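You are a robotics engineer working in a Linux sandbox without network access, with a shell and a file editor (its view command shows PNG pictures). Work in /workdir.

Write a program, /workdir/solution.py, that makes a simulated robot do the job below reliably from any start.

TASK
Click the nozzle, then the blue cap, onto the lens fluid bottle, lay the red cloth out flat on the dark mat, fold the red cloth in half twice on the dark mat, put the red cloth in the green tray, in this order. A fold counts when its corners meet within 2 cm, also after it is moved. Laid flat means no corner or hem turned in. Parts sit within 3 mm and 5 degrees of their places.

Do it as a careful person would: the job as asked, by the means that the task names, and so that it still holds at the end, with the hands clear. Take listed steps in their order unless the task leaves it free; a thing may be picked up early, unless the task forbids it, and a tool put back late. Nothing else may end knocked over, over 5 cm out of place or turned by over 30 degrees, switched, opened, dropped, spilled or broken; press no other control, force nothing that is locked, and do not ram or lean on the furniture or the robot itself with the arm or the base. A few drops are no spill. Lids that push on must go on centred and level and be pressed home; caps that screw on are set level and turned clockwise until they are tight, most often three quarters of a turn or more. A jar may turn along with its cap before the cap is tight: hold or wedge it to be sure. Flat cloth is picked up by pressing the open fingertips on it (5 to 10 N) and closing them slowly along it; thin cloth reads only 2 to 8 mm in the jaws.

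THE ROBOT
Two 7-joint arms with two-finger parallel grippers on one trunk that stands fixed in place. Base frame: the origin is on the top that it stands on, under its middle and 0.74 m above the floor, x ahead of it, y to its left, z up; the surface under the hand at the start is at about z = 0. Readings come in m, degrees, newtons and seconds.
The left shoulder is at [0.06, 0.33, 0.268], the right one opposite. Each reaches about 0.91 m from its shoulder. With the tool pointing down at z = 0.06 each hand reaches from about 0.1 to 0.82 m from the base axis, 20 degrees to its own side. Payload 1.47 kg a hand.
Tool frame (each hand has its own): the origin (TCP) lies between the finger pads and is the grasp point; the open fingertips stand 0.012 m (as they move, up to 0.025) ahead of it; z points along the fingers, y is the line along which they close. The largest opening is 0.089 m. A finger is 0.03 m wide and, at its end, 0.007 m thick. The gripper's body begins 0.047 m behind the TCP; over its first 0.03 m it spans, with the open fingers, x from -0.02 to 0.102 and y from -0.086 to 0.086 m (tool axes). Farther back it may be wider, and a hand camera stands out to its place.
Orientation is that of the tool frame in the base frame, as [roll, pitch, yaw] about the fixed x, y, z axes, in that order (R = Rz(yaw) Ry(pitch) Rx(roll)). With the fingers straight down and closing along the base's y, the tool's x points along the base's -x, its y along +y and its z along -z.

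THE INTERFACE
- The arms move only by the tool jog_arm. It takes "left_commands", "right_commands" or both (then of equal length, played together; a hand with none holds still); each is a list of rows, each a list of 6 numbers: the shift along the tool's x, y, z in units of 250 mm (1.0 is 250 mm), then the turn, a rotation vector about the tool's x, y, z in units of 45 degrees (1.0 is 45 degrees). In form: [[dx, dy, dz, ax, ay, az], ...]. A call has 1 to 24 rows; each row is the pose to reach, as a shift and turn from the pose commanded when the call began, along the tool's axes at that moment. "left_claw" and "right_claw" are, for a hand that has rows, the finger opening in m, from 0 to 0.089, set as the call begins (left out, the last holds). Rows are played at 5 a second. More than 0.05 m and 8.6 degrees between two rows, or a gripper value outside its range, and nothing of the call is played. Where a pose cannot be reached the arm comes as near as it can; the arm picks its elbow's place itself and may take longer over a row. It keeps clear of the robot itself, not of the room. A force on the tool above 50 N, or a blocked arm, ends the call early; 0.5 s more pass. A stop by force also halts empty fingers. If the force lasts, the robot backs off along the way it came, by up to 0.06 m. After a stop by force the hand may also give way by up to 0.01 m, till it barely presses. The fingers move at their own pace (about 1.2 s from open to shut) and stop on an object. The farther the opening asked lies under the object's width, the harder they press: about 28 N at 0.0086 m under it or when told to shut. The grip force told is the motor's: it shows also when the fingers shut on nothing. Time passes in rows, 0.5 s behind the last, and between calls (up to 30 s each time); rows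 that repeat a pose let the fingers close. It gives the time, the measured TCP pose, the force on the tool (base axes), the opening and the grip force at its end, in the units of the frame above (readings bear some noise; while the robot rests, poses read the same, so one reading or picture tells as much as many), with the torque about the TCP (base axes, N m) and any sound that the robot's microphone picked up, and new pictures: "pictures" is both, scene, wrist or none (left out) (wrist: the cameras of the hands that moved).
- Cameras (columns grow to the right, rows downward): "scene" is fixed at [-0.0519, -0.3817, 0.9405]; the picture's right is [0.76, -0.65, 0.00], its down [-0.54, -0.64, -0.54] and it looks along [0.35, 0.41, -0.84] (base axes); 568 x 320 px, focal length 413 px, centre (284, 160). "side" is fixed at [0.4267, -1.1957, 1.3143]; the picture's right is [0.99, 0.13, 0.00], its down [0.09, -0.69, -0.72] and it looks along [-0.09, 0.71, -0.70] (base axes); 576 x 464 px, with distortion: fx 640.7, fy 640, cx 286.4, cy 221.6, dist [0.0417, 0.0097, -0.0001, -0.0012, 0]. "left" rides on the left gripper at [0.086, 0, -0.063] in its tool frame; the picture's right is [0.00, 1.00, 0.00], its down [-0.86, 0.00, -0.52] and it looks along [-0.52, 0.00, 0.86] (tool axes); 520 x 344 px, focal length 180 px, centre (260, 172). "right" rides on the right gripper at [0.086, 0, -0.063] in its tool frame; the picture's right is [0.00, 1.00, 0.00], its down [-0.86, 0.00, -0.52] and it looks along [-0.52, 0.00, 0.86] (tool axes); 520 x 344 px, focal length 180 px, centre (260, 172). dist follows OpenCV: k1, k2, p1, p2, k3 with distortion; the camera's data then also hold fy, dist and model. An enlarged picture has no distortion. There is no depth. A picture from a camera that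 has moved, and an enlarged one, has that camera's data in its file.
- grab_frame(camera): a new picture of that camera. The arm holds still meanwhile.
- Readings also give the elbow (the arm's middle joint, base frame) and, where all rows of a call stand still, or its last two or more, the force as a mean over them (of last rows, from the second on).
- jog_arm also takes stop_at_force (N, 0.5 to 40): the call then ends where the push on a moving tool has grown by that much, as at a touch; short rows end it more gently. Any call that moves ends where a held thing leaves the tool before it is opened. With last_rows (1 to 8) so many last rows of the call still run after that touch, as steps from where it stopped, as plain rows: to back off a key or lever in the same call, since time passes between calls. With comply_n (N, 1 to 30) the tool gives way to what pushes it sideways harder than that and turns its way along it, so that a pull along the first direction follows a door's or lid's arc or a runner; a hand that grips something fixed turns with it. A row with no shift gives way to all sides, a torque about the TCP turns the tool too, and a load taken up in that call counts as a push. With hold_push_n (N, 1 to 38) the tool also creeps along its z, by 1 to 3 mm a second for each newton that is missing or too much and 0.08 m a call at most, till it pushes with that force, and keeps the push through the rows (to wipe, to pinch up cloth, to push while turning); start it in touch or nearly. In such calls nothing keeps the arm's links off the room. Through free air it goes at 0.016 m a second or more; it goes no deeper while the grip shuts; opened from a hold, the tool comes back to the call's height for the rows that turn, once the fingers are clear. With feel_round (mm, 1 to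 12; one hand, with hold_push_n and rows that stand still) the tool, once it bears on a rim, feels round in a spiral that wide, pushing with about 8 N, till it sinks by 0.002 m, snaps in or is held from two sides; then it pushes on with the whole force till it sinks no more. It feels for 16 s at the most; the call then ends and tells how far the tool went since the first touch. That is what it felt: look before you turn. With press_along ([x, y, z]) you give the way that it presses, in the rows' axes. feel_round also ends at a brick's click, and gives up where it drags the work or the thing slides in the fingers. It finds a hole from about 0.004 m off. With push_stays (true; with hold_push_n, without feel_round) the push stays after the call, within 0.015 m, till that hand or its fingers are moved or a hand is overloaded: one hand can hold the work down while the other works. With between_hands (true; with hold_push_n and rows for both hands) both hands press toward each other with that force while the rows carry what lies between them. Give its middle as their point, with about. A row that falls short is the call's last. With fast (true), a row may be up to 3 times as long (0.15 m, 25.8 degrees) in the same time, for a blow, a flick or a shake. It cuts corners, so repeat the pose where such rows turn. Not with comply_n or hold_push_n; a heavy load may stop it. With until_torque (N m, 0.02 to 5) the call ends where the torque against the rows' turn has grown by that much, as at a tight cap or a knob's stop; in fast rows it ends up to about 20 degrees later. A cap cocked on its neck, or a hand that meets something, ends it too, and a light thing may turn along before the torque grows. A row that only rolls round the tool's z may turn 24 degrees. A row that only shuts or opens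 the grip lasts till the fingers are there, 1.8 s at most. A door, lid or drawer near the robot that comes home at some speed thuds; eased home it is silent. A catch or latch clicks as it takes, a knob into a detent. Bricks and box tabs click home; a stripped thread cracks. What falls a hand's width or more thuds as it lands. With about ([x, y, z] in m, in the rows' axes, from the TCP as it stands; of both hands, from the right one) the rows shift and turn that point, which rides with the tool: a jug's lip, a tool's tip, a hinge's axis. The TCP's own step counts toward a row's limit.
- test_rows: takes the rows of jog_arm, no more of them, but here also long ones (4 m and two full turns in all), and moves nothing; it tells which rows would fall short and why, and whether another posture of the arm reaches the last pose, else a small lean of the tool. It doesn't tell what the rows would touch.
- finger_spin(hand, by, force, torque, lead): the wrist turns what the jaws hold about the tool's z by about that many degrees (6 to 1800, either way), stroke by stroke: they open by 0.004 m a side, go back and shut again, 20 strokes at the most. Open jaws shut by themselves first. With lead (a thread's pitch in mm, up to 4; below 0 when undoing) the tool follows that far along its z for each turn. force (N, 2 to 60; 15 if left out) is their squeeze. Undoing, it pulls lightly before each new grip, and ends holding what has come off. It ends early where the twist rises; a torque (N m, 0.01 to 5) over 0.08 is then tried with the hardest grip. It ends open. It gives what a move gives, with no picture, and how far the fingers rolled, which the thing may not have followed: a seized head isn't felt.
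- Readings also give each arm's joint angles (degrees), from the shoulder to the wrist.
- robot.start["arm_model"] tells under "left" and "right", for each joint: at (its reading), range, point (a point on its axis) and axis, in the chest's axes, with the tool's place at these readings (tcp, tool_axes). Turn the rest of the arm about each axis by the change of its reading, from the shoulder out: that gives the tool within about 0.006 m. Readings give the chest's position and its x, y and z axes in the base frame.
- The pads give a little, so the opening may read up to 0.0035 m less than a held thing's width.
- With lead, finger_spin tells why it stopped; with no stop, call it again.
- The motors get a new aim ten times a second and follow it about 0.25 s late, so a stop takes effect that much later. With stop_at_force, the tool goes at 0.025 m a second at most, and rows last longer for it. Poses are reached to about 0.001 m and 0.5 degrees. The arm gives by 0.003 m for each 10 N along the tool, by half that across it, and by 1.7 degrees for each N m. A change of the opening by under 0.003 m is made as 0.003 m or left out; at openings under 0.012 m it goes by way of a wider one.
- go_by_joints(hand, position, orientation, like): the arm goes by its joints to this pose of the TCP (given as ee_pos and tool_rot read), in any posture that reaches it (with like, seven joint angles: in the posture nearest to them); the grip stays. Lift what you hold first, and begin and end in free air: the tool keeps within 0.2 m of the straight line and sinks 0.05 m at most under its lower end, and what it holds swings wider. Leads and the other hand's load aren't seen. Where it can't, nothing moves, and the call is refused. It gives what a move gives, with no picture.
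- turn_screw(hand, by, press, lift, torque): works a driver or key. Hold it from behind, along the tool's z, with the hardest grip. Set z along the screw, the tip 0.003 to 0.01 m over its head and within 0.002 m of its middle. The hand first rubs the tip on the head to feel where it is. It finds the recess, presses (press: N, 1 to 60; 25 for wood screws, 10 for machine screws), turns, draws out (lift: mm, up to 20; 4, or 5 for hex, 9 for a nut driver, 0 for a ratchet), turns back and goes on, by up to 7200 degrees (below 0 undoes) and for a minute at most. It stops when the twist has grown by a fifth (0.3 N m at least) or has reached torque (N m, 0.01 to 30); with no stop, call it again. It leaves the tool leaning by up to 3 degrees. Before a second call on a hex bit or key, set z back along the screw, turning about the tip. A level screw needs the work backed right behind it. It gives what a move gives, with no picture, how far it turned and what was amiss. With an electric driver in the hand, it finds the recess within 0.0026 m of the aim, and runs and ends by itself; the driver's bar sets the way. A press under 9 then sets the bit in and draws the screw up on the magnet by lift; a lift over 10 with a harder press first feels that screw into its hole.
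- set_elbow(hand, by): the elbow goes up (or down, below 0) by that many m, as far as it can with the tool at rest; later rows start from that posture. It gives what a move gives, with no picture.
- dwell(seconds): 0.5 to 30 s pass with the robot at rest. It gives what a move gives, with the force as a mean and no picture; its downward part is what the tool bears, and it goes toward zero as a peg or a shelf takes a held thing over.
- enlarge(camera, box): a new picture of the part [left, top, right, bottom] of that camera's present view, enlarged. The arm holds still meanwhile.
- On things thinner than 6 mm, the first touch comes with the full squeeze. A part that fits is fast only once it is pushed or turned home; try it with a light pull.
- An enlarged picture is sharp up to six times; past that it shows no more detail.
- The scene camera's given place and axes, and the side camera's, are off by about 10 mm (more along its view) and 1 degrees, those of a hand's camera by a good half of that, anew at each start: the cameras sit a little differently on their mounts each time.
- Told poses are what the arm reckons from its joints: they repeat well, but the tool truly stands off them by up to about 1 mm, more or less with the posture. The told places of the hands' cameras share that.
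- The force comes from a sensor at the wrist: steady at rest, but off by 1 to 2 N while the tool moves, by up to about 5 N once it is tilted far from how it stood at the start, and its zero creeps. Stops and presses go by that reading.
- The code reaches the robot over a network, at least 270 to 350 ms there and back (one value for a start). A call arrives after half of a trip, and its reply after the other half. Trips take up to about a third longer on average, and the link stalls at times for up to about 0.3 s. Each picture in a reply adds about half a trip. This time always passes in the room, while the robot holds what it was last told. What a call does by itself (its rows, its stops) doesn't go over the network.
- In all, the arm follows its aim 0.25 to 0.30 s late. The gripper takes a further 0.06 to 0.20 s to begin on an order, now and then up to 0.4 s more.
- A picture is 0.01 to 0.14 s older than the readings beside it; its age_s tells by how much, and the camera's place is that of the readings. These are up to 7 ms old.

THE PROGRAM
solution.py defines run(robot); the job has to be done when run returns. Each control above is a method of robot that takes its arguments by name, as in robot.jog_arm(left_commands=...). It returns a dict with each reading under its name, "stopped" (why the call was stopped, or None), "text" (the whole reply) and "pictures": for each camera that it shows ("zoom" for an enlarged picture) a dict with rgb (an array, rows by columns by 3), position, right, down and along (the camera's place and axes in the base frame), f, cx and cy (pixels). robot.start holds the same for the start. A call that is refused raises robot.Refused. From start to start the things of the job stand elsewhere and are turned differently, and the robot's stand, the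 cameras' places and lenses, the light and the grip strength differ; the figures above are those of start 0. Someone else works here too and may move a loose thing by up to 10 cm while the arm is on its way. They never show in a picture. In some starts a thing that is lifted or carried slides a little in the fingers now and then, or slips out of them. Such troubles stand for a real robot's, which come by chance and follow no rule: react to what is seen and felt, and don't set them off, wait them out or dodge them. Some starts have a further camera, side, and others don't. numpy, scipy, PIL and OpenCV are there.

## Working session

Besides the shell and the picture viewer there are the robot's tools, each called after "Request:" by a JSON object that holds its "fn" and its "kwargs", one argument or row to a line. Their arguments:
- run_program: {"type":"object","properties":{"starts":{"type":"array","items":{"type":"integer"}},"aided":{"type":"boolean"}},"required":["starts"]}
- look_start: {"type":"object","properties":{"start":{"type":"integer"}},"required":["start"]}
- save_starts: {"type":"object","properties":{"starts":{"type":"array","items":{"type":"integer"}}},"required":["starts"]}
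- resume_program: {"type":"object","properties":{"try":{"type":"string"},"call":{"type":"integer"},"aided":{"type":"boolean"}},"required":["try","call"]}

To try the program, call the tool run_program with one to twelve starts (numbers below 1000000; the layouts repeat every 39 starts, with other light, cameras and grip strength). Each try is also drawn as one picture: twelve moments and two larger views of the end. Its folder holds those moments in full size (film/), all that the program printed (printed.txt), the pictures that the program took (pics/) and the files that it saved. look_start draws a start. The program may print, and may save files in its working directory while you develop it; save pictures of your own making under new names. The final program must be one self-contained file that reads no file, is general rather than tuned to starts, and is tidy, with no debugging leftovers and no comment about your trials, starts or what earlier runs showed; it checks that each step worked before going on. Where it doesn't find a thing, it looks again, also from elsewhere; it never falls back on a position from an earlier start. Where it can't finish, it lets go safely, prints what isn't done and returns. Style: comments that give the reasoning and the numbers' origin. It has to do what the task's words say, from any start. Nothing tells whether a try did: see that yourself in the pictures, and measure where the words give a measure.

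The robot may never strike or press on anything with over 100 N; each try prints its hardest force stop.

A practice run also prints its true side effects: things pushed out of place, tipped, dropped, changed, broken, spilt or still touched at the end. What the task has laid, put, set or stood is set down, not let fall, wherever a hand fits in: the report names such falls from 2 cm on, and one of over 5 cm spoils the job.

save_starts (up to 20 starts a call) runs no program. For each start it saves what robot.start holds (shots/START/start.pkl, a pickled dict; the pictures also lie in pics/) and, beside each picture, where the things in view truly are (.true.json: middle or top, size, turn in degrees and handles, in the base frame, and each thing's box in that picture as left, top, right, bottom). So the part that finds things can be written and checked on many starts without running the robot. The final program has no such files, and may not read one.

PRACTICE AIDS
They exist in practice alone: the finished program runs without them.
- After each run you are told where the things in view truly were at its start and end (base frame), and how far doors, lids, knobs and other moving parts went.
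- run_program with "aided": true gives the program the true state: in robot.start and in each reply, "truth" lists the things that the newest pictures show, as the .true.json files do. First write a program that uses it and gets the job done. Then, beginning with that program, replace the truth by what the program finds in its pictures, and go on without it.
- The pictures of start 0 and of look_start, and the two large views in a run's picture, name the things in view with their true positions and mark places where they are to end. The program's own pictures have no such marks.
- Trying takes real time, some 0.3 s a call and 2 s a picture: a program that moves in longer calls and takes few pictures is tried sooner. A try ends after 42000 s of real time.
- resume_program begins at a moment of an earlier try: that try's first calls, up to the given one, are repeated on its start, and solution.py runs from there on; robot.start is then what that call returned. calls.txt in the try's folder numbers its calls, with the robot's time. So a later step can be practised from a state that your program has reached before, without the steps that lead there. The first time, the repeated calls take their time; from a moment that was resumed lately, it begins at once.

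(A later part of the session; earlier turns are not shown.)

```bash
cd /workdir && cat dev/flatten.py | head -250
```

```text
PATIENCE = 3000     # seconds of the robot's time after which no new attempt on the cloth is begun


def grips_at(shape, tip, toward):
    """Places to pinch a tip, each with the azimuth of the ridge that the jaws will raise; the best first."""
    arms = sorted(tip.arms, key=lambda arm: -arm @ toward)
    if tip.square or (shape.layered and 72 < tip.angle < 108):
        # A square corner is taken just inside one hem, best with the ridge along the line that will be
        # pulled taut; a tab stays under the outer finger, which later draws the ridge out again.
        grips = [(tip.xy + along * (0.013 + tip.turned_in) + across * 0.031, azimuth(-along))
                 for along, across in (arms, arms[::-1])]
        grips = [grip for grip in grips if shape.depth(grip[0]) > 0.007]
        if grips:
            return grips
    # Otherwise go in toward the bulk of the cloth nearby: a crease made close to a corner stays as a dog-ear.
    cloth = shape.plan.place(np.argwhere(shape.mask)[::5, ::-1])
    inward = unit(cloth[np.linalg.norm(cloth - tip.xy, axis=1) < 0.06].mean(axis=0) - tip.xy)
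    if tip.angle > 140:
        return [(tip.xy + inward * 0.031, azimuth(inward) + 90 + turn) for turn in (0, 30, -30)]
    return [(tip.xy + inward * 0.045, azimuth(-inward) + turn) for turn in (0, 35, -35)]


def pair_worth(shape, a, b):
    """How well two tips promise to open the cloth. Best are the two ends of one hem."""
    length, worth = dist(a.xy, b.xy), 0.0
    for tip, other in ((a, b), (b, a)):
        aside = np.degrees(np.arccos(np.clip(max(arm @ unit(other.xy - tip.xy) for arm in tip.arms), -1, 1)))
        worth += tip.chance * np.interp(aside, (12, 35), (2.0, 1.0))
    # Tips farther apart than a hem is long would fold the cloth to a triangle.
    return worth + np.interp(length, (0.15, 0.27, 0.305, 0.33), (0.0, 1.0, 1.0, -0.5 if shape.area < 0.4 * SIDE ** 2 else -2.5))


def hem_pairs(shape, corner):
    """(worth, corner, point) for points part of the way along a corner's two hems.

    Hung from such a pair, the cloth lets the corner's other hem fall straight, which brings out the next corner.
    """
    for way, length in itertools.product((1, -1), (0.17, 0.2, 0.145)):
        along = shape.follow(corner, way)
        beyond = along[np.linalg.norm(shape.line[along] - corner.xy, axis=1) > length]
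        if len(beyond):
            point = Tip(shape, beyond[0])
            point.angle, point.chance = 180, 0.0
            point.k = "h"  #DEV
            # Of a heap, hardly any other tip is what it seems.
            yield 2 * corner.chance + 8 * min(shape.straight_run(corner, way), 0.15) - 3 * abs(length - 0.17) \
                + (0.7 if shape.area < 0.4 * SIDE ** 2 else -0.4), corner, point


def tip_pairs(shape):
    """(worth, tip, tip) for all ways to take up a cloth that isn't open yet."""
    pairs = [(pair_worth(shape, a, b), a, b) for a, b in itertools.combinations(shape.tips, 2)]
    return pairs + [pair for tip in shape.tips if tip.chance > 0.4 for pair in hem_pairs(shape, tip)]


def side_pairs(shape, avoid):
    """(worth, corner, corner) for the four sides of an open cloth. The side toward `avoid` had better hang free."""
    tips = [shape.corner_tip(k) for k in range(4)]
    return [(5 + a.chance + b.chance - (a.turned_in > 0) - (b.turned_in > 0) - unit(a.xy + b.xy - 2 * shape.middle) @ avoid, a, b)
            for a, b in zip(tips, np.roll(tips, -1))]


class Flattener(ClothWork):
    """Lays the cloth out flat on the mat."""

    def __init__(self, bench):
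        super().__init__(bench)
        self.random = np.random.default_rng(0)
        self.begin()
        # The flat cloth is to lie as far right as tray and bottle allow, for the right arm's reach.
        mat = self.room.mat
        for y in np.arange(max(mat.middle[1] - 0.06, 0.10), mat.middle[1] + 0.08, 0.01):
            sheet = Rectangle((0.41, y), 0, (SIDE + 0.08, SIDE))
            hem = np.linspace(*sheet.corners()[2:], 9)
            if self.room.tray.outside(hem).min() > 0.04 and sheet.outside(self.room.things["bottle"]) > 0.07:
                break
        self.place = sheet.middle

    def begin(self):
        self.areas, self.missed = [], []        # the areas that led to a hang, and where a pinch came up empty
        self.chanciness = 0.0                   # grows with every hang, so that no choice is repeated for ever
        self.rehung = 0                         # how often the open cloth has been hung anew with this face up
        self.forget_lie()

    def forget_lie(self):
        """Drop what is known about the way the cloth lies now."""
        self.last_held, self.held_side, self.turned = [], np.zeros(2), False
        self.swept, self.swept_ears, self.pulls = [], [], 0

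    def lay_flat(self, loose):
        """Spread the cloth by its best corners until it lies open, then sweep out what is left.

        After a fold that failed, `loose` tells where the cloth's own corners lie.
        """
        self.begin()
        setbacks = 0
        for count in itertools.count():
            if self.bench.reading["time"] > PATIENCE:
                raise Failed("the cloth would not lie flat")
            shape = self.view(tag="flat")
            try:
                if count == 0 and loose and shape.area < 0.6 * SIDE ** 2:
                    self.unfold(shape, loose)
                elif setbacks % 4 == 3:
                    # Three moves in a row have gone amiss where the cloth lies now.
                    self.fetch(shape)
                elif not self.lies_open(shape):
                    self.open_up(shape)
                elif not self.touch_up(shape, 0.0001 * np.clip(count - 8, 0, 20)):
                    return shape
                setbacks = 0
            except Setback as setback:
                print("Trying again:", setback)
                setbacks += 1

    def lies_open(self, shape):
        # Turned over, the cloth has the strip that was held lying on its top, and is that much shorter.
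        area, side = (0.64, 0.18) if self.turned else (0.78, 0.21)
        return shape.area > area * SIDE ** 2 and shape.sides.min() > side and shape.missing.max() < 0.06

    def unfold(self, shape, loose):
        """Lift a strip by the top layer at its two loose corners, or a packet at its one."""
        shape.layered = True
        for tip in shape.tips:
            tip.chance = np.exp(-min(dist(tip.xy, xy) for xy in loose) / 0.06)
        self.hang_anew(shape, tip_pairs(shape) if len(loose) == 2 else [])

    def open_up(self, shape):
        """Hang a cloth that lies in folds from its most promising tips."""
        area = shape.area / SIDE ** 2
        stuck = any(area < before + 0.03 for before in self.areas[-1:])
        self.areas.append(area)
        self.rehung = 0
        if area < 0.6 and len(self.areas) > 3 and max(self.areas[-3:]) < max(self.areas[:-3]) + 0.03:
            # Three times in vain: the hands keep taking several layers at once. Hung from one layer, the others drop.
            shape.layered, self.areas = True, []
            return self.hang_anew(shape, [])
        # The same two tips again would only bring the same result.
        self.hang_anew(shape, [(worth - 2.0 * (stuck and self.was_held(a.xy) and self.was_held(b.xy)), a, b)
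                               for worth, a, b in tip_pairs(shape)])

    def was_held(self, xy):
        return any(dist(xy, held) < 0.07 for held in self.last_held)

    def touch_up(self, shape, slack):
        """Do the one thing that the open cloth needs most. False if it lies flat already.

        Creases add up with handling and shorten the cloth, so its measures may fall short by some slack.
        """
        on_mat = self.room.mat.outside(shape.line).max() < 0.002 + 2 * slack and self.room.tray.outside(shape.line).min() > 0.005
        faults, turn_over = self.faults(shape, 0.02), False
        LOG("FAULTS", [(round(1000 * f[0]), f[1], f[2]) for f in faults if f[0] > 0.008], "angles", shape.angles.round(), "on mat", on_mat, "rehung", self.rehung)  #DEV
        # A large flap falls open when the cloth hangs; a small one has set, and is swept open if it lies on top.
        if on_mat and (self.turned or self.rehung or max(self.faults(shape, 0.16))[0] < 0.028):
            if self.sweep_ear(shape):
                return True
            if not self.turned and not shape.ears.any():
                if self.sweep_worst(shape, faults):
                    return True
                # Creases shorten a lane a little, but a turned hem costs 15 mm and 5 % of the area.
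                if max(faults)[0] < 0.015 + slack:
                    self.pulls += 1
                    if self.pulls <= 3 and self.square_up(shape):
                        return True
                    if shape.diagonals.min() > DIAGONAL - 0.01 - slack and shape.hems.min() > SIDE - 0.01 - slack \
                            and shape.area > (SIDE - 0.0007 - slack) ** 2:
                        return False
            # What has hung free and been swept, and is still there, is folded under: it has to come to the top.
            has_set = any(not self.was_held(corner) for corner in shape.corners[shape.ears & (shape.angles > 119)])
            turn_over = not self.turned and (has_set or self.rehung >= 2 and (shape.ears.any() or max(faults)[0] > 0.012))
        self.rehung, self.areas = 0 if turn_over else self.rehung + 1, []
        self.hang_anew(shape, side_pairs(shape, self.held_side * (3.0 if self.turned else 0.4)), turn_over)
        return True

    def hang_anew(self, shape, pairs, turn_over=False):
        """Spread the cloth by two tips, or if no two can be had, fetch it by one."""
        for poses, path, way in itertools.islice(self.plan_spread(shape, pairs, turn_over), 4):
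            if self.feasible(poses, path):
                return self.spread(poses, path, way, shape.layered, turn_over)
        self.fetch(shape)

    def get_over(self, poses):
        try:
            self.hover(poses)
        except Setback:
            return False
        return True

    def feasible(self, poses, path):
        """Bring the hands over their grips, and ask the robot whether it could go on from there."""
        return self.get_over(poses) and self.bench.can_go({hand: [poses[hand]] + steps for hand, steps in by_hand(path).items()})

    def fetch(self, shape):
        """Lift the cloth by one tip, so that it unfolds by its weight, and draw it out on the mat."""
        options = []
        for tip in shape.tips:
            worth = tip.chance + 0.2 * self.random.random()
            for xy, ridge in grips_at(shape, tip, tip.arms[0])[:2]:
                for hand in HANDS:
                    for yaw in (ridge, ridge + 180):
                        pose = astride(hand, xy, yaw)
                        # In the end the cloth trails behind the hand as it lay, with the same face up.
                        last = pose.yaw + wrap(azimuth(-self.DRAW[hand]) - azimuth(tip.inward))
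                        twist = abs(last - arm_azimuth(hand, self.place))
                        if self.grip_room({hand: pose}) > 0:
                            cost = np.linalg.norm(pose.lean) / 30 + max(twist - 100, 0) / 200 + arm_radius(hand, xy)
                            options.append((worth - cost - 30 * strain({hand: pose}), hand, pose, last))
        if not options:
            raise Failed("the cloth shows no tip to take it by")
        _, hand, pose, last = max(options, key=lambda option: option[0])
        mark(self, [pose.xy], "fetch " + hand[0]); LOG("FETCH", hand)  #DEV
        self.hover({hand: pose})
        if self.pinch({hand: pose}, shape.layered):
            self.forget_lie()
            self.draw_out(hand, last)
        else:
            self.withdraw([hand])

    DRAW = {"left": heading(80), "right": heading(-80)}     # each hand draws toward its own side

    def draw_out(self, hand, yaw):
        """Carry the cloth, hanging from one hand, to the other side of the mat and draw it back across."""
        bench, way = self.bench, self.DRAW[hand]
        held = bench.aim[hand].but(lean=(0, 0))
        yaw = np.clip(yaw, *(arm_azimuth(hand, self.place) + np.array([-125, 125])))
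        middle = self.room.mat.middle
        ends = [Pose(self.place + way * 0.15 + (-0.05, 0.03 + aside), 0.03, yaw) for aside in np.arange(0, 0.08, 0.01)]
        end = max(ends, key=lambda end: min(self.room.margin({hand: within_reach(hand, end.but(xy=end.xy + way * 0.02))}), 0.008)).xy
        start = end - way * 0.335
        start[1] = np.clip(start[1], middle[1] - 0.13, bench.parking["left"].xy[1] - 0.22)
        # Hanging by a corner the cloth is 0.41 m long; from 0.54 m it clears the bottle.
        high = [held.but(z=0.25), held.but(z=0.54), Pose((held.xy + start) / 2, 0.54, (held.yaw + yaw) / 2),
                Pose(start, 0.48, yaw)]
        self.carry([{hand: pose} for pose in high], rest=5)
        low = [Pose(start + way * 0.01, 0.40, yaw)] + [Pose(end + way * run, z, yaw) for run, z in ((-0.025, 0.07), (0.005, 0.045), (0, 0.03))]
        self.carry([{hand: pose} for pose in low], speed=0.15)
        self.unpinch([hand], way)
        self.room.things["cloth"] = self.place

    def plan_spread(self, shape, offers, turn_over):
        """Grips on pairs of tips that the two hands can take, with the way to carry them; the most promising first."""
        pairs = []
        for worth, a, b in offers:
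            missed = sum(min(dist(xy, a.xy), dist(xy, b.xy)) < 0.05 for xy in self.missed)
            # The arms are cramped where they draw the cloth toward the robot.
            cramped = shape.area > 0.5 * SIDE ** 2 and unit(2 * shape.middle - a.xy - b.xy)[0] > 0.4 and not turn_over
            if dist(a.xy, b.xy) > 0.12 and worth > 0:
                pairs.append((worth + self.chanciness * self.random.random() - missed - 0.7 * cramped, a, b))
        self.chanciness = min(self.chanciness + 0.1, 0.5)
```

```bash
cd /workdir && cat dev/flatten.py | tail -n +251
```

```text
        for _, a, b in sorted(pairs, key=lambda pair: -pair[0])[:12]:
            ways = [*self.ways_to_hang(shape, a, b, turn_over), *self.ways_to_hang(shape, b, a, turn_over)]
            if ways:
                LOG("PAIR", a.k, b.k, round(dist(a.xy, b.xy), 2), "worth %.2f" % _, "over", turn_over)  #DEV
                yield max(ways, key=lambda option: option[0])[1:]

    def stances(self, shape, hand, tip, toward):
        """(cost, pose) for the ways in which a hand can stand on a tip."""
        for rank, (xy, ridge) in enumerate(grips_at(shape, tip, toward)):
            for flip, lean in itertools.product((0, 180), (0, 12)):
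                # Hands that stand close have to lean away from each other.
                pose = astride(hand, xy, ridge + flip, heading(ridge) * lean * np.sign(heading(ridge) @ toward))
                if self.grip_room({hand: pose}) > 0.002:
                    yield rank / 200 + flip / 90000 + np.linalg.norm(pose.lean) / 1500, pose

    def ways_to_hang(self, shape, left, right, turn_over):
        """Workable ways (score, grips, path, direction of the lay) for these tips in these hands."""
        line = unit(left.xy - right.xy)
        if abs(wrap(90 - azimuth(line))) > 115:
            return
        stances = itertools.product(self.stances(shape, "left", left, -line), self.stances(shape, "right", right, line))
        grips = ((a + b, dict(zip(HANDS, poses))) for (a, b), poses in
                 sorted((tuple(zip(*pair)) for pair in stances), key=lambda pair: sum(pair[0])))
        for cost, poses in itertools.islice((grip for grip in grips if self.grip_room(grip[1]) > 0.002), 6):
            # Drawn on the way that it already trails, the cloth keeps the same face up.
            middle, turn = midpoint(poses), wrap(90 - bearing(poses))
            way = 1 if ((middle - shape.middle) @ heading(-turn) > -0.02) != turn_over else -1
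            hang = np.array([0.225 if way > 0 else self.room.mat.middle[0] + 0.19, self.place[1]])
            # Off the mat the cloth goes up first, to pass over the bottle.
            shares = np.linspace(0, 1, 7) ** (1 if self.room.mat.outside(shape.middle) < 0 else 2.2)
            slack = np.clip(width(poses) - 0.2, 0, 0.02)
            path = [carried(upright(poses), middle + (hang - middle) * t, z, turn * t, -slack)
                    for t, z in zip(shares, (0.14, 0.25, 0.36, 0.38, 0.38, 0.38, 0.38))]
            # Near the end of its range a wrist stops turning along, and the cloth twists instead.
            twist = 0.0
            for step, share in zip(path, shares):
                for hand, limits in (("left", (-150, 140)), ("right", (-105, 190))):
                    free, middle_yaw = step[hand].yaw, arm_azimuth(hand, step[hand].xy)
                    yaw = free + (np.clip(free, *limits) - free) * min(1, 3 * share)
                    step[hand].yaw = np.clip(yaw, middle_yaw - 163, middle_yaw + 163)
                    twist = max(twist, abs(step[hand].yaw - free))
            steps = [poses] + [eased(step) for step in path]
            halfway = [{hand: a[hand].toward(b[hand], 0.5) for hand in HANDS} for a, b in zip(steps, steps[1:])]
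            room = min(self.path_room(path), *(self.room.margin(step) + 0.005 for step in halfway))
            if room > 0.002:
                room = min(room, 0.01) + min(self.path_room(self.lay_path(path[-1], way, self.place[1])[-1:]), 0) / 2
                yield room + way / 300 - (abs(turn) + 10 * twist) / 30000 - cost, poses, path, way

    def lay_path(self, poses, way, y):
        """Steps that draw the hanging cloth down; the last is where the hands end after letting go.

        Its lower hem hangs 0.275 m under the hands and first skims the mat, which uncurls it. Drawing it up
        to 0.04 m farther than it is long, as the mat allows, pulls pleats out. The hands land moving a little
        backward, so that the tab beyond the jaws is not tucked under.
        """
        far = min(self.room.mat.middle[0] - 0.06, 0.315)
        steps = ((0.0, 0.283), (0.06, 0.258), (0.125, 0.2), ((0.125 + far) / 2, 0.12), (far, 0.045), (far - 0.003, 0.03), (far + 0.02, 0.03))
        return [carried(upright(poses), np.array([midpoint(poses)[0] + way * run, y]), z) for run, z in steps]

    def pull_taut(self):
        """Part the hands until the cloth between them pulls with 2 N, then ease off."""
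        bench = self.bench
        poses = dict(bench.aim)
        middle, z = midpoint(poses), poses["left"].z
        # Grips on opposite corners are 0.35 m apart; a pull along that line would skew the weave.
        bench.move(carried(poses, middle, z, wider=0.34 - width(poses)), speed=0.025, stop_at_force=2)
        return carried(poses, middle, z, wider=width(bench.aim) - 0.005 - width(poses))

    def spread(self, poses, path, way, layered, turn_over):
        """Hang the cloth from two tips, pull them apart and draw it down flat across the mat."""
        bench = self.bench
        mark(self, [p.xy for p in poses.values()], "way %d" % way); LOG("WAY", way)  #DEV
        held = self.pinch(poses, layered)
        self.missed = [] if len(held) == 2 else self.missed + [poses[hand].xy for hand in HANDS if hand not in held]
        if len(held) < 2:
            return self.unpinch(HANDS)
        self.forget_lie()
        single = [hand for hand in HANDS if self.holds_one_layer(hand)]
        if layered and len(single) == 1:
            # Two hands would only lay the fold down as it is; hung from one layer, it falls open.
            self.unpinch([OTHER[single[0]]])
            return self.go_on_alone(single)
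        self.carry(path)
        taut = self.pull_taut()
        held = self.holding(HANDS)
        LOG("TAUT %.3f" % width(taut), held)  #DEV
        if len(held) < 2:
            return self.go_on_alone(held)
        bench.move(taut, rest=5)
        lays = [self.lay_path(taut, way, self.place[1] + aside) for aside in np.arange(0, 0.09, 0.01)]
        lay = max(lays, key=lambda lay: min(self.path_room(lay[3:]), 0.008))
        # The arms cut corners, so they rest before they turn back.
        self.carry(lay[:-2], speed=0.15, rest=1)
        self.carry(lay[-2:-1], speed=0.06)
        self.last_held, self.held_side, self.turned = [pose.xy for pose in lay[-1].values()], np.array([way, 0.0]), turn_over
        self.unpinch(HANDS, self.held_side)
        self.room.things["cloth"] = midpoint(lay[-1]) - self.held_side * 0.13

    def go_on_alone(self, held):
        """Send the empty hands aside, and draw the cloth out with the one that still holds it."""
        for hand in HANDS:
            if hand not in held:
                self.bench.park(hand)
        for hand in held:
            self.draw_out(hand, self.bench.aim[hand].yaw)

    @staticmethod
    def faults(shape, inset):
        """(shortfall, side, share) for the lanes along the middle and so far inside both hems, toward each side."""
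        return [(SIDE - np.ptp(shape.span(*shape.lane(side, share))), side, share)
                for side in range(4) for share in (inset, 0.5, 1 - inset)]

    def sweep_ear(self, shape):
        """Sweep once along a hem and out over a dog-ear. True if anything was done."""
        for k in np.flatnonzero(shape.ears):
            corner = shape.corners[k]
            under_strip = self.turned and (corner - shape.middle) @ self.held_side > 0
            if under_strip or any(dist(corner, xy) < 0.06 for xy in self.swept_ears):
                continue
            self.swept_ears.append(corner)
            # The hands work best side by side.
            lanes = sorted((shape.lane(k, 0.06), shape.lane(k - 1, 0.94)), key=lambda lane: abs(lane[1][0] - lane[0][0]))
            if self.sweep_lane(shape, *lanes[0], 1.5 * shape.missing[k]):
                return True
        return False

    def sweep_worst(self, shape, faults):
        """Sweep along the lane that falls shortest, unless that has proved of no use. True if anything was done."""
        options, swept = [], self.swept
        for shortfall, side, share in faults:
            start, end = shape.lane(side, share)
            # The fault lies at the end where the outline falls back, or else where the shading is uneven.
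            cut = dist(start, end) - shape.span(start, end)[1]
            start, end = shape.lane(side, np.clip(share, 0.06, 0.94))
            way = unit(end - start)
            rough = shape.roughness(end - way * 0.08, end - way * 0.006)
            in_vain = [was for xy, along, was in swept if was < shortfall + 0.004
                       and dist(xy, end) < 0.06 and (along @ way > 0.7 or shortfall > 0.014)]
            if shortfall > 0.008 and not in_vain and sum(was < shortfall + 0.004 for _, _, was in swept[-2:]) < 2:
                options.append((shortfall + 2 * cut + rough / 50 + 0.004 * way @ self.held_side, shortfall, start, end))
        for _, shortfall, start, end in sorted(options, key=lambda option: -option[0]) if len(swept) < 6 else []:
            if self.sweep_lane(shape, start, end, shortfall):
                swept.append((end, unit(end - start), shortfall))
                return True
        return False

    def sweep_lane(self, shape, start, end, shortfall):
        """Sweep out a lane's far end, with both hands or else with one. False if there is no room for either."""
        way, length = unit(end - start), dist(start, end)
        # The finger starts behind the free edge of anything that is folded back, as far as the
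        # 0.125 m between the hands allow, and runs out past the hem.
        pin = np.clip(length - 0.2, 0.022, 0.045)
        begin = max(length - shortfall - 0.035, pin + 0.125)
        return self.sweep(*(start + way * run for run in (pin, begin, min(SIDE + 0.012, length + 0.07))), shape.middle) \
            or self.smooth(end - way * (min(shortfall, 0.03) + 0.025), way)

    def smooth(self, start, way):
        """Press the shut fingers on the cloth and open them: the rear one holds it, the front one sweeps."""
        bench, opening, options = self.bench, 0.069, []
        for hand, turn in itertools.product(HANDS, (90, -90)):
            first = astride(hand, start, azimuth(way) + turn)
            last = first.but(xy=first.xy + way * opening / 2)
            room = min(self.grip_room({hand: first}), self.grip_room({hand: last}))
            options.append((min(room, 0.015) - strain({hand: first}) - (room < 0), room, hand, first, last))
        _, room, hand, first, last = max(options, key=lambda option: option[0])
        LOG("SMOOTH room %.3f" % room, hand, start, way)  #DEV
        if room < 0 or not self.get_over({hand: first}):
            return False
        mark(self, [start, start + way * opening], "smooth")  #DEV
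        self.set_on({hand: first}, 0.012)
        bench.stay([hand], 2, hold_push_n=5)
        # The fingertips draw back as they part; in steps, the push keeps up with that.
        for share in (0.4, 0.7, 1.0):
            bench.move({hand: first.toward(last, share).but(z=bench.aim[hand].z)},
                       speed=0.035, rest=1, hold_push_n=5, claw=share * opening)
        self.withdraw([hand])
        return True

    def sweep(self, pin, start, end, middle):
        """Hold the cloth down with one hand and slide the other's fingertips over it. False if they can't."""
        bench, way, options = self.bench, unit(end - start), []
        inward = left_of(way) * np.sign(left_of(way) @ (middle - pin))
        # The arms don't cross.
        hands = [hand for hand, side in zip(HANDS, (1, -1)) if side * (end - pin)[1] > -0.08]
        for hand, (inset, back) in itertools.product(hands, ((0.0, 0), (0.0, 14), (0.03, 14))):
            # The hand that holds may lean back toward its shoulder, out of the other arm's way.
            held = heading(arm_azimuth(OTHER[hand], pin)) * back
            for lean, side, turn in np.ndindex(3, 2, 4):
                poses = {hand: by_fingertips(hand, start, azimuth(way) + 90 + 180 * side, way * 12 * lean),
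                         OTHER[hand]: by_fingertips(OTHER[hand], pin + inward * inset, azimuth(way) + 90 * turn, held)}
                last = within_reach(hand, poses[hand].but(xy=poses[hand].xy + end - start))
                room = min(self.grip_room(poses), self.grip_room({**poses, hand: last}))
                options.append((min(room, 0.015) - strain(poses) - inset / 3 - (room < 0), room, hand, poses, last))
        _, room, hand, poses, last = max(options, key=lambda option: option[0])
        LOG("SWEEP room %.3f" % room, hand, start, end)  #DEV
        if room < 0 or not self.get_over(poses):
            return False
        mark(self, [start, end], "sweep")  #DEV
        self.set_on(poses, 0.012)
        bench.stay([OTHER[hand]], 3, hold_push_n=8)
        bench.stay([hand], 2, hold_push_n=3)
        bench.move({hand: last.but(z=bench.aim[hand].z)}, speed=0.04, rest=1, hold_push_n=3)
        # A finger that drags much harder than it presses has caught in a wrinkle, and would lift the cloth.
        if -bench.force(hand)[:2] @ way > 5:
            LOG("SNAG", bench.force(hand))  #DEV
            bench.shift([hand], -way * 0.015, 0.003, speed=0.05)
            bench.stay(HANDS, 2, claw=0.025)
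        self.withdraw(HANDS)
        return True

    def square_up(self, shape):
        """Pull the shorter diagonal out: a woven cloth keeps a skew, which would part the folded corners."""
        diagonals = shape.diagonals
        LOG("SKEW", diagonals)  #DEV
        if np.ptp(diagonals) < 0.007 and diagonals.min() > DIAGONAL - 0.008:
            return False
        ends = shape.corners[int(np.argmin(diagonals))::2]
        for a, b in (ends, ends[::-1]):
            way = unit(b - a)
            if self.sweep(a + way * 0.04, b - way * 0.04, b + way * (np.ptp(diagonals) / 2 + 0.006 - 0.04), shape.middle):
                return True
        return False
```

```bash
cd /workdir && cat dev/assemble.py
```

```text
def leaning(point, yaw, lean, in_tool=(0, 0, 0.021)):
    """The pose, its fingers leant toward the camera's side, that brings a point of the tool to `point`.

    The usual point lies between the pads, 4 mm behind the fingertips.
    """
    pose = Pose(point, point[2], yaw, heading(yaw) * lean)
    p = pose.p - pose.R @ in_tool
    return pose.but(xy=p, z=p[2])


class Assembler:
    """Clicks the nozzle and the cap onto the bottle, with the right hand."""

    HAND = "right"
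    LEANS = (0, -10, 10, -16, 16, -22, -28)     # close to its shoulder the arm can't point straight down
    FLATTEST = 68                               # leant further, the wrist would meet the table
    JAWS = 0.045                                # leaves 9 mm to each side of a part
    # Heights of a part's foot on the bottle: where it first bears, and where it sits once it has clicked.
    BEARS, SEAT = {NOZZLE: 0.073, CAP: 0.080}, {NOZZLE: 0.066, CAP: 0.078}

    def __init__(self, bench):
        self.bench, self.room = bench, bench.room
        self.bottle, self.loose = BOTTLE, [NOZZLE, CAP]
        self.axes = {part.name: UP for part in (BOTTLE, NOZZLE, CAP)}
        self.heap, self.snaps, self.blocked = np.zeros((0, 4)), 0, []

    def zoom(self, picture, part, foot, spare):
        """An enlarged picture of the place of a part."""
        reach = part.radius + spare
        box = np.asarray(foot) + list(itertools.product((-reach, reach), (-reach, reach), (0, part.height)))
        return self.bench.close_up(self.HAND, picture, box, 0)

    def recognise(self, part, picture, xy):
        """Look closely for a part near xy; if it is there, note its place and its axis."""
        if not picture.shows(picture.project((*xy, 0)), 10):
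            return False
        close = self.zoom(picture, part, (*xy, 0), 0.018)
        sight = part.find(close, xy, 0.012)
        saw(self, part, "find", close, sight)  #DEV
        # The white bottle shows less of an edge than the small parts, in glare or against its own shadow.
        if sight.share < (0.8 if part in self.loose else 0.58):
            return False
        axis, waist = sight.axis, sight.foot + part.rim / 2 * sight.axis
        if part is CAP:
            # Its outline is the same either way round; only an end that faces the camera tells.
            facing = axis @ unit(close.position - waist)
            if abs(facing) > 0.35:
                axis = axis * np.sign(facing) * (-1 if part.is_open(close, waist, axis * np.sign(facing)) else 1)
            elif axis @ self.axes[part.name] < 0:
                axis = -axis
        self.room.things[part.name], self.axes[part.name] = waist[:2], axis
        return True

    def locate(self, part):
        """Find a part from high over the table, from one viewpoint after another."""
        last = [self.room.things[part.name]] if part.name in self.room.things else []
        views = [xy + (0.04, 0.02) for xy in last] + [(0.27, -0.1), (0.19, -0.17), (0.2, 0.06), (0.42, -0.2),
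                                                      (0.3, -0.33), (0.42, 0.1), (0.35, 0.25), (0.27, -0.1)]
        for count, xy in enumerate(views):
            picture = self.bench.look(self.HAND, xy, 0.36, arm_azimuth(self.HAND, xy) - 15 * (count % 3))
            for spot in ([] if count else last) + spot_part(picture, part, self.room.mat)[:3]:
                if self.recognise(part, picture, spot):
                    return self.note_cloth(picture, spot)
        raise Failed(f"the {part.name} is nowhere in sight")

    def note_cloth(self, picture, around):
        """Cover the crumpled cloth near a place with balls; it lies up to 55 mm high."""
        shape, balls = find_cloth(picture, self.room.mat, around, 0.2, 0.003, 0.015), []
        if shape is not None:
            for xy in shape.plan.place(np.argwhere(shape.mask[::3, ::3])[:, ::-1] * 3):
                radius = np.clip(shape.depth(xy), 0.002, 0.028)
                balls.append([*xy, radius, radius])
        self.heap = np.reshape(balls, (-1, 4))

    def clearance(self, pose, spared):
        """The least room that the arm has at this pose and over it, with all but one part in its way."""
        things = [self.room.rim(), self.heap]
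        for part in [self.bottle, *self.loose]:
            if part is not spared:
                things.append(post(self.room.things[part.name], part.height, part.radius))
        pads = np.array(list(itertools.product((-0.008, 0.008), np.array([-1, 1]) * (self.JAWS / 2 + 0.005), (0.016, 0.0, -0.02))))
        fingers = np.c_[pose.p + pads @ pose.R.T, 0.008 + 0.2 * (0.016 - pads[:, 2])]
        return min(self.room.arm_room(self.HAND, pose), self.room.arm_room(self.HAND, pose.but(z=0.16)),
                   gap(np.vstack([fingers, body(self.HAND, pose)[1:]]), np.vstack(things)))

    def stance(self, point, lean, spared, turns=range(-150, 151, 10), **how):
        """(room, pose) for the turn of the wrist that leaves the most room at a point."""
        poses = [leaning(point, arm_azimuth(self.HAND, point) + turn, lean, **how) for turn in turns]
        rooms = [min(self.clearance(pose, spared), 0.02) - abs(turn) / 20000
                 - 0.01 * sum(dist(pose.xy, bad.xy) < 0.03 and abs(pose.yaw - bad.yaw) < 25 for bad in self.blocked)
                 for pose, turn in zip(poses, turns)]
        return max(rooms), poses[int(np.argmax(rooms))]

    def plan(self, part):
        """Poses for the part's place on the table and on the bottle; their lean is the same, so it stays upright."""
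        options = []
        for lean in self.LEANS:
            # The fingertips stay 5 to 8 mm over the part's foot, clear of what it goes onto.
            z = (0.009 if part is NOZZLE else 0.012) + abs(lean) / 8000
            (a, grip), (b, seat) = (self.stance((*self.room.things[thing.name], foot + z), lean, thing)
                                    for thing, foot in ((part, 0), (self.bottle, self.BEARS[part])))
            options.append((min(a, b, 0.006) - abs(lean) / 10000, grip, seat))
            if options[-1][0] > 0.005:
                break
        room, grip, seat = max(options, key=lambda option: option[0])
        LOG("PLAN %.3f" % room, grip.p, round(grip.yaw), grip.lean, seat.p, round(seat.yaw))  #DEV
        return grip, seat

    def centre_on(self, part, pose, z):
        """Hover over a part until it is seen twice at the same place; returns the pose shifted onto it, or None.

        The camera then stands alike to every part, so what error its mount still has cancels out.
        """
        axis = self.axes[part.name]
        for count in range(4):
            known = self.room.things[part.name]
            self.bench.move({self.HAND: pose.but(z=z)}, speed=0.15, rest=2)
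            if not self.recognise(part, self.bench.picture(self.HAND), known) or self.axes[part.name] @ axis < 0.96:
                return None
            shift = self.room.things[part.name] - known
            pose = pose.but(xy=pose.xy + shift)
            if count and np.linalg.norm(shift) < 0.0015:
                return pose
        return None

    def settle(self, pose):
        """Go to a pose, and take out the millimetre by which the arm may miss it."""
        bench = self.bench
        if bench.move({self.HAND: pose}, speed=0.1, rest=2, stop_at_force=8):
            bench.shift([self.HAND], pose.xy - bench.measured(self.HAND).xy, rest=1)
            return True
        self.blocked.append(pose)
        return False

    def holds(self, part):
        return abs(self.bench.opening(self.HAND) - 2 * part.radius + 0.001) < 0.004

    def let_go(self):
        self.bench.stay([self.HAND], claw=self.JAWS)
        self.bench.move({self.HAND: self.bench.aim[self.HAND].but(z=0.165)}, speed=0.12)

    def grasp(self, part, grip):
        """Close the jaws on a part on the table; returns the pose in which that was done, or None."""
        self.bench.go(self.HAND, grip.but(z=CLEAR))
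        self.bench.stay([self.HAND], claw=self.JAWS)
        grip = self.centre_on(part, grip, 0.13)
        if grip is not None and self.settle(grip):
            self.bench.stay([self.HAND], claw=0.0)
            if self.holds(part):
                return grip
        return self.let_go()

    def put_down(self, pose):
        """Carry what is held over to this pose, lower it till it touches, and let go."""
        bench = self.bench
        bench.move({self.HAND: [bench.aim[self.HAND].but(z=0.16), pose.but(z=0.16)]}, speed=0.15)
        if bench.move({self.HAND: pose.but(z=pose.z + 0.012)}, stop_at_force=6):
            bench.move({self.HAND: pose.but(z=pose.z - 0.01)}, speed=0.008, stop_at_force=3)
        self.let_go()

    def stand_up(self, part):
        """Take a fallen part across its axis, tip it toward upright, and set it down on the empty mat. True if taken.

        The hand can tip it by some 95 degrees, and within 35 of upright it drops onto its foot. So a cap
        that is upside down is first laid on its side, and a part in a tight place is only moved.
        """
        xy, axis = self.room.things[part.name], self.axes[part.name]
        tilt = np.degrees(np.arccos(axis[2]))
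        needed, options = 90 if tilt > 170 else tilt, []
        for way in range(0, 360, 30) if tilt > 170 else (0, 180):
            for lean in range(-25, 26, 5):
                # The lower corner of the fingertips comes to 2 mm over the table.
                z = 0.002 + 0.0035 + (0.011 + 0.008 * (lean < 0)) * np.sin(np.radians(abs(lean)))
                grip = leaning((*xy, max(z, 0.009)), wrist_yaw(self.HAND, xy, azimuth(axis) + way), lean, (-0.004, 0, 0.0215))
                turn = min(needed, self.FLATTEST - lean)
                turn = turn if needed - turn < 35 and (way == 0 or tilt > 170) else 0
                options.append((min(self.clearance(grip, part), 0.002) + (turn - abs(lean) / 2) / 20000, grip, lean + turn, turn))
        room, grip, lean, turn = max(options, key=lambda option: option[0])
        # Leant this far, the hand has to point across the arm's way, or the wrist would sink to the table.
        places = self.room.mat.middle + list(itertools.product((0.06, 0.0), (-0.15, -0.08, 0)))
        spare, down = max((self.stance((*place, 0.012), lean, part, (-110, -90, -70, 70, 90, 110)) for place in places),
                          key=lambda option: option[0])
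        LOG("STAND", round(tilt), room, grip.p, round(grip.yaw), lean, turn, spare, down.p, round(down.yaw))  #DEV
        if self.grasp(part, grip) is None:
            return False
        over = down.but(z=0.16, lean=(0, 0))
        self.bench.move({self.HAND: [grip.but(z=0.16), within_reach(self.HAND, over)]}, speed=0.15)
        if self.holds(part):
            self.put_down(down)
            self.room.things[part.name] = (down.p + down.R @ (0, 0, 0.021))[:2]
            self.axes[part.name] = down.R @ grip.R.T @ axis
        check(self, "stood")  #DEV
        self.bench.move({self.HAND: within_reach(self.HAND, self.bench.aim[self.HAND].but(z=CLEAR, lean=(0, 0)))})
        return True

    def held_at(self, part, foot_in_tool, depths=(0,)):
        """Where in the tool's frame the camera sees the held part's foot."""
        pose = self.bench.measured(self.HAND)
        expected = pose.p + pose.R @ foot_in_tool
        close = self.zoom(self.bench.picture(self.HAND), part, expected, 0.008)
        ray = unit(expected - close.position)
        sight = max((part.match(close, expected + ray * depth, 0.008) for depth in depths), key=lambda sight: sight.score)
        saw(self, part, "held", close, sight)  #DEV
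        return pose.R.T @ (sight.foot - pose.p)

    def bear_on(self, pose, slack):
        """Lower the hand till it meets something; returns how far over the pose's height that is."""
        bench = self.bench
        if self.settle(pose.but(z=pose.z + 0.02)):
            aim = bench.aim[self.HAND]
            # The touch alone makes the arm sag outward by 0.7 mm.
            aim = aim.but(xy=aim.xy - 0.0007 * heading(arm_azimuth(self.HAND, aim.xy)))
            bench.move({self.HAND: aim.but(z=pose.z - slack)}, speed=0.012, stop_at_force=3)
            bench.aim[self.HAND] = aim.but(z=bench.aim[self.HAND].z)
        return bench.aim[self.HAND].z - pose.z

    def push(self, most, travel):
        """Push straight down in small steps, till a snap, a force or a travel is reached; then ease off.

        Under load the arm sags outward by 0.17 mm a newton, which would tip the part and drag the bottle.
        So each step aims inward by what is to come, and by what the last one has shown.
        """
        bench, hand, step = self.bench, self.HAND, 0.0012
        first, aim, snaps = bench.measured(hand), bench.aim[hand], bench.snaps
        unloaded, zero, progress = aim, bench.force(hand), []
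        for _ in range(40):
            now, force = bench.measured(hand), bench.force(hand) - zero
            # Each step brings its travel or 2 N more; if four bring neither, the arm is at the end of a joint.
            progress.append((first.z - now.z) / step + force[2] / 2)
            stalled = len(progress) > 5 and progress[-1] < progress[-5] + 1
            if bench.snaps > snaps or force[2] > most or now.z < first.z - travel or stalled:
                break
            # Sideways it gives by half as much.
            sag = now.xy - 0.00015 * force[:2] - first.xy
            aim = aim.but(xy=aim.xy - sag - heading(arm_azimuth(hand, aim.xy)) * 0.5 * step, z=aim.z - step)
            if not bench.play({hand: [aim]}):
                break
        lowest = bench.measured(hand).z
        bench.play({hand: [unloaded.but(z=lowest + 0.0003)] * 2})
        bench.aim[hand] = bench.measured(hand)
        return lowest

    def put_on(self, part, grip, seat):
        """Take the part from the table and push it onto the bottle. True if it was left there."""
        grip = self.grasp(part, grip)
        if grip is None:
            return False
        # The jaws have centred the part between them, so where it is seen sideways is the camera's error.
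        # That near, its error in depth shows too.
        seen = self.held_at(part, grip.R.T @ ((*self.room.things[part.name], 0) - grip.p), np.arange(-2, 3) * 0.003)
        high = seat.z + 0.05
        self.bench.move({self.HAND: [grip.but(z=high), seat.but(z=high)]}, speed=0.15)
        drop(self, part)  #DEV
        seat = self.centre_on(self.bottle, seat, high) if self.holds(part) else None
        if seat is not None and dist(self.held_at(part, seen), seen) < 0.0015:
            over = self.bear_on(seat.but(xy=seat.xy - seat.R[:2, 1] * seen[1]), 0.006)
            check(self, "bears %.4f" % over)  #DEV
            if self.holds(part) and -0.005 < over < 0.008:
                # Beyond some 25 N the part slides in the pads.
                self.push(22, over + 0.009)
                check(self, "pushed")  #DEV
                self.let_go()
                return True
        if self.holds(part):
            self.put_down(grip)
        else:
            self.let_go()
        return False

    def press_home(self, part):
        """Feel how far over its seat the part is; unless it has clicked home, press harder than any click needs.

        On the nozzle the fingertips stand to both sides of the spout's step; on the cap they are shut.
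        """
        bench, hand, xy = self.bench, self.HAND, self.room.things["bottle"]
        stances = ((*self.stance((*xy, self.BEARS[NOZZLE] + 0.009), lean, self.bottle), lean) for lean in self.LEANS)
        _, pose, lean = max(stances, key=lambda stance: min(stance[0], 0.006) - abs(stance[2]) / 10000)
        # A leaning hand presses with the lower corner of its fingertips.
        pose = leaning((*xy, self.SEAT[part] + part.profile[2, 0]), pose.yaw, lean, (-0.013 * np.sign(lean), 0, FINGERTIP))
        bench.move({hand: pose.but(z=0.165)}, speed=0.15, claw=self.JAWS)
        pose = self.centre_on(self.bottle.carrying(part, self.SEAT[part]), pose, 0.165)
        if pose is None:
            return None
        bench.stay([hand], claw=0.021 if part is NOZZLE else 0.0)
        over = self.bear_on(pose, 0.004)
        check(self, "top %.4f" % over)  #DEV
        if -0.0025 < over < 0.015 and (over > 0.0015 or bench.snaps == self.snaps):
            if part is NOZZLE:
                # Nearer to the step, the fingertips can't slide off the skirt's edge.
                bench.stay([hand], claw=0.0165)
            over = self.push(39, over + 0.003) + 0.0007 - pose.z
            check(self, "pressed %.4f" % over)  #DEV
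        self.let_go()
        return over

    def take_off(self, part, grip, seat):
        """Lift a jammed part off the bottle and put it back on the table. True if it came off."""
        bench, hand = self.bench, self.HAND
        seat = seat.but(xy=self.room.things["bottle"] - seat.R[:2, 2] * 0.021)
        bench.move({hand: seat.but(z=0.165)}, speed=0.15, rest=3)
        unloaded = bench.force(hand)[2]
        if self.settle(seat):
            bench.stay([hand], claw=0.0)
            bench.shift([hand], up=0.016, speed=0.03, rest=3)
            LOG("TAKEOFF", bench.force(hand)[2] - unloaded)  #DEV
            # The full bottle weighs about 1 N, a small part next to nothing.
            if self.holds(part) and bench.force(hand)[2] > unloaded - 0.5:
                self.put_down(grip)
                return True
            bench.shift([hand], up=-0.018, speed=0.008, stop_at_force=3)
        self.let_go()
        return False

    def secure(self, part, grip, seat):
        """Press the part till it has clicked and sits at its height. False if it is not on the bottle any more."""
        for count in range(1, 10):
            over = self.press_home(part)
            if over is None:
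                self.locate(self.bottle)
            elif over < -0.0025:
                return False
            elif over < 0.0025 and (self.bench.snaps > self.snaps or count >= 3):
                # Pressed three times with more than any click needs, it has clicked unheard.
                return True
            if count % 3 == 0 and (over is None or self.take_off(part, grip, seat)):
                return False
        raise Failed(f"the {part.name} is stuck on the bottle short of its seat")

    def fit(self, part):
        """Click one part onto the bottle."""
        for _ in range(20):
            for thing in (self.bottle, *self.loose[::-1]):
                self.locate(thing)
            if self.axes[part.name][2] < 0.9:
                # The view from near by may correct how the part lies, which asks for another grip.
                any(self.axes[part.name][2] > 0.9 or self.stand_up(part) for _ in range(3))
                continue
            self.snaps = self.bench.snaps
            poses = self.plan(part)
            if self.put_on(part, *poses) and self.secure(part, *poses):
                self.bottle = self.bottle.carrying(part, self.SEAT[part])
                self.loose.remove(part)
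                del self.room.things[part.name]
                return
        raise Failed(f"the {part.name} would not click onto the bottle")
```

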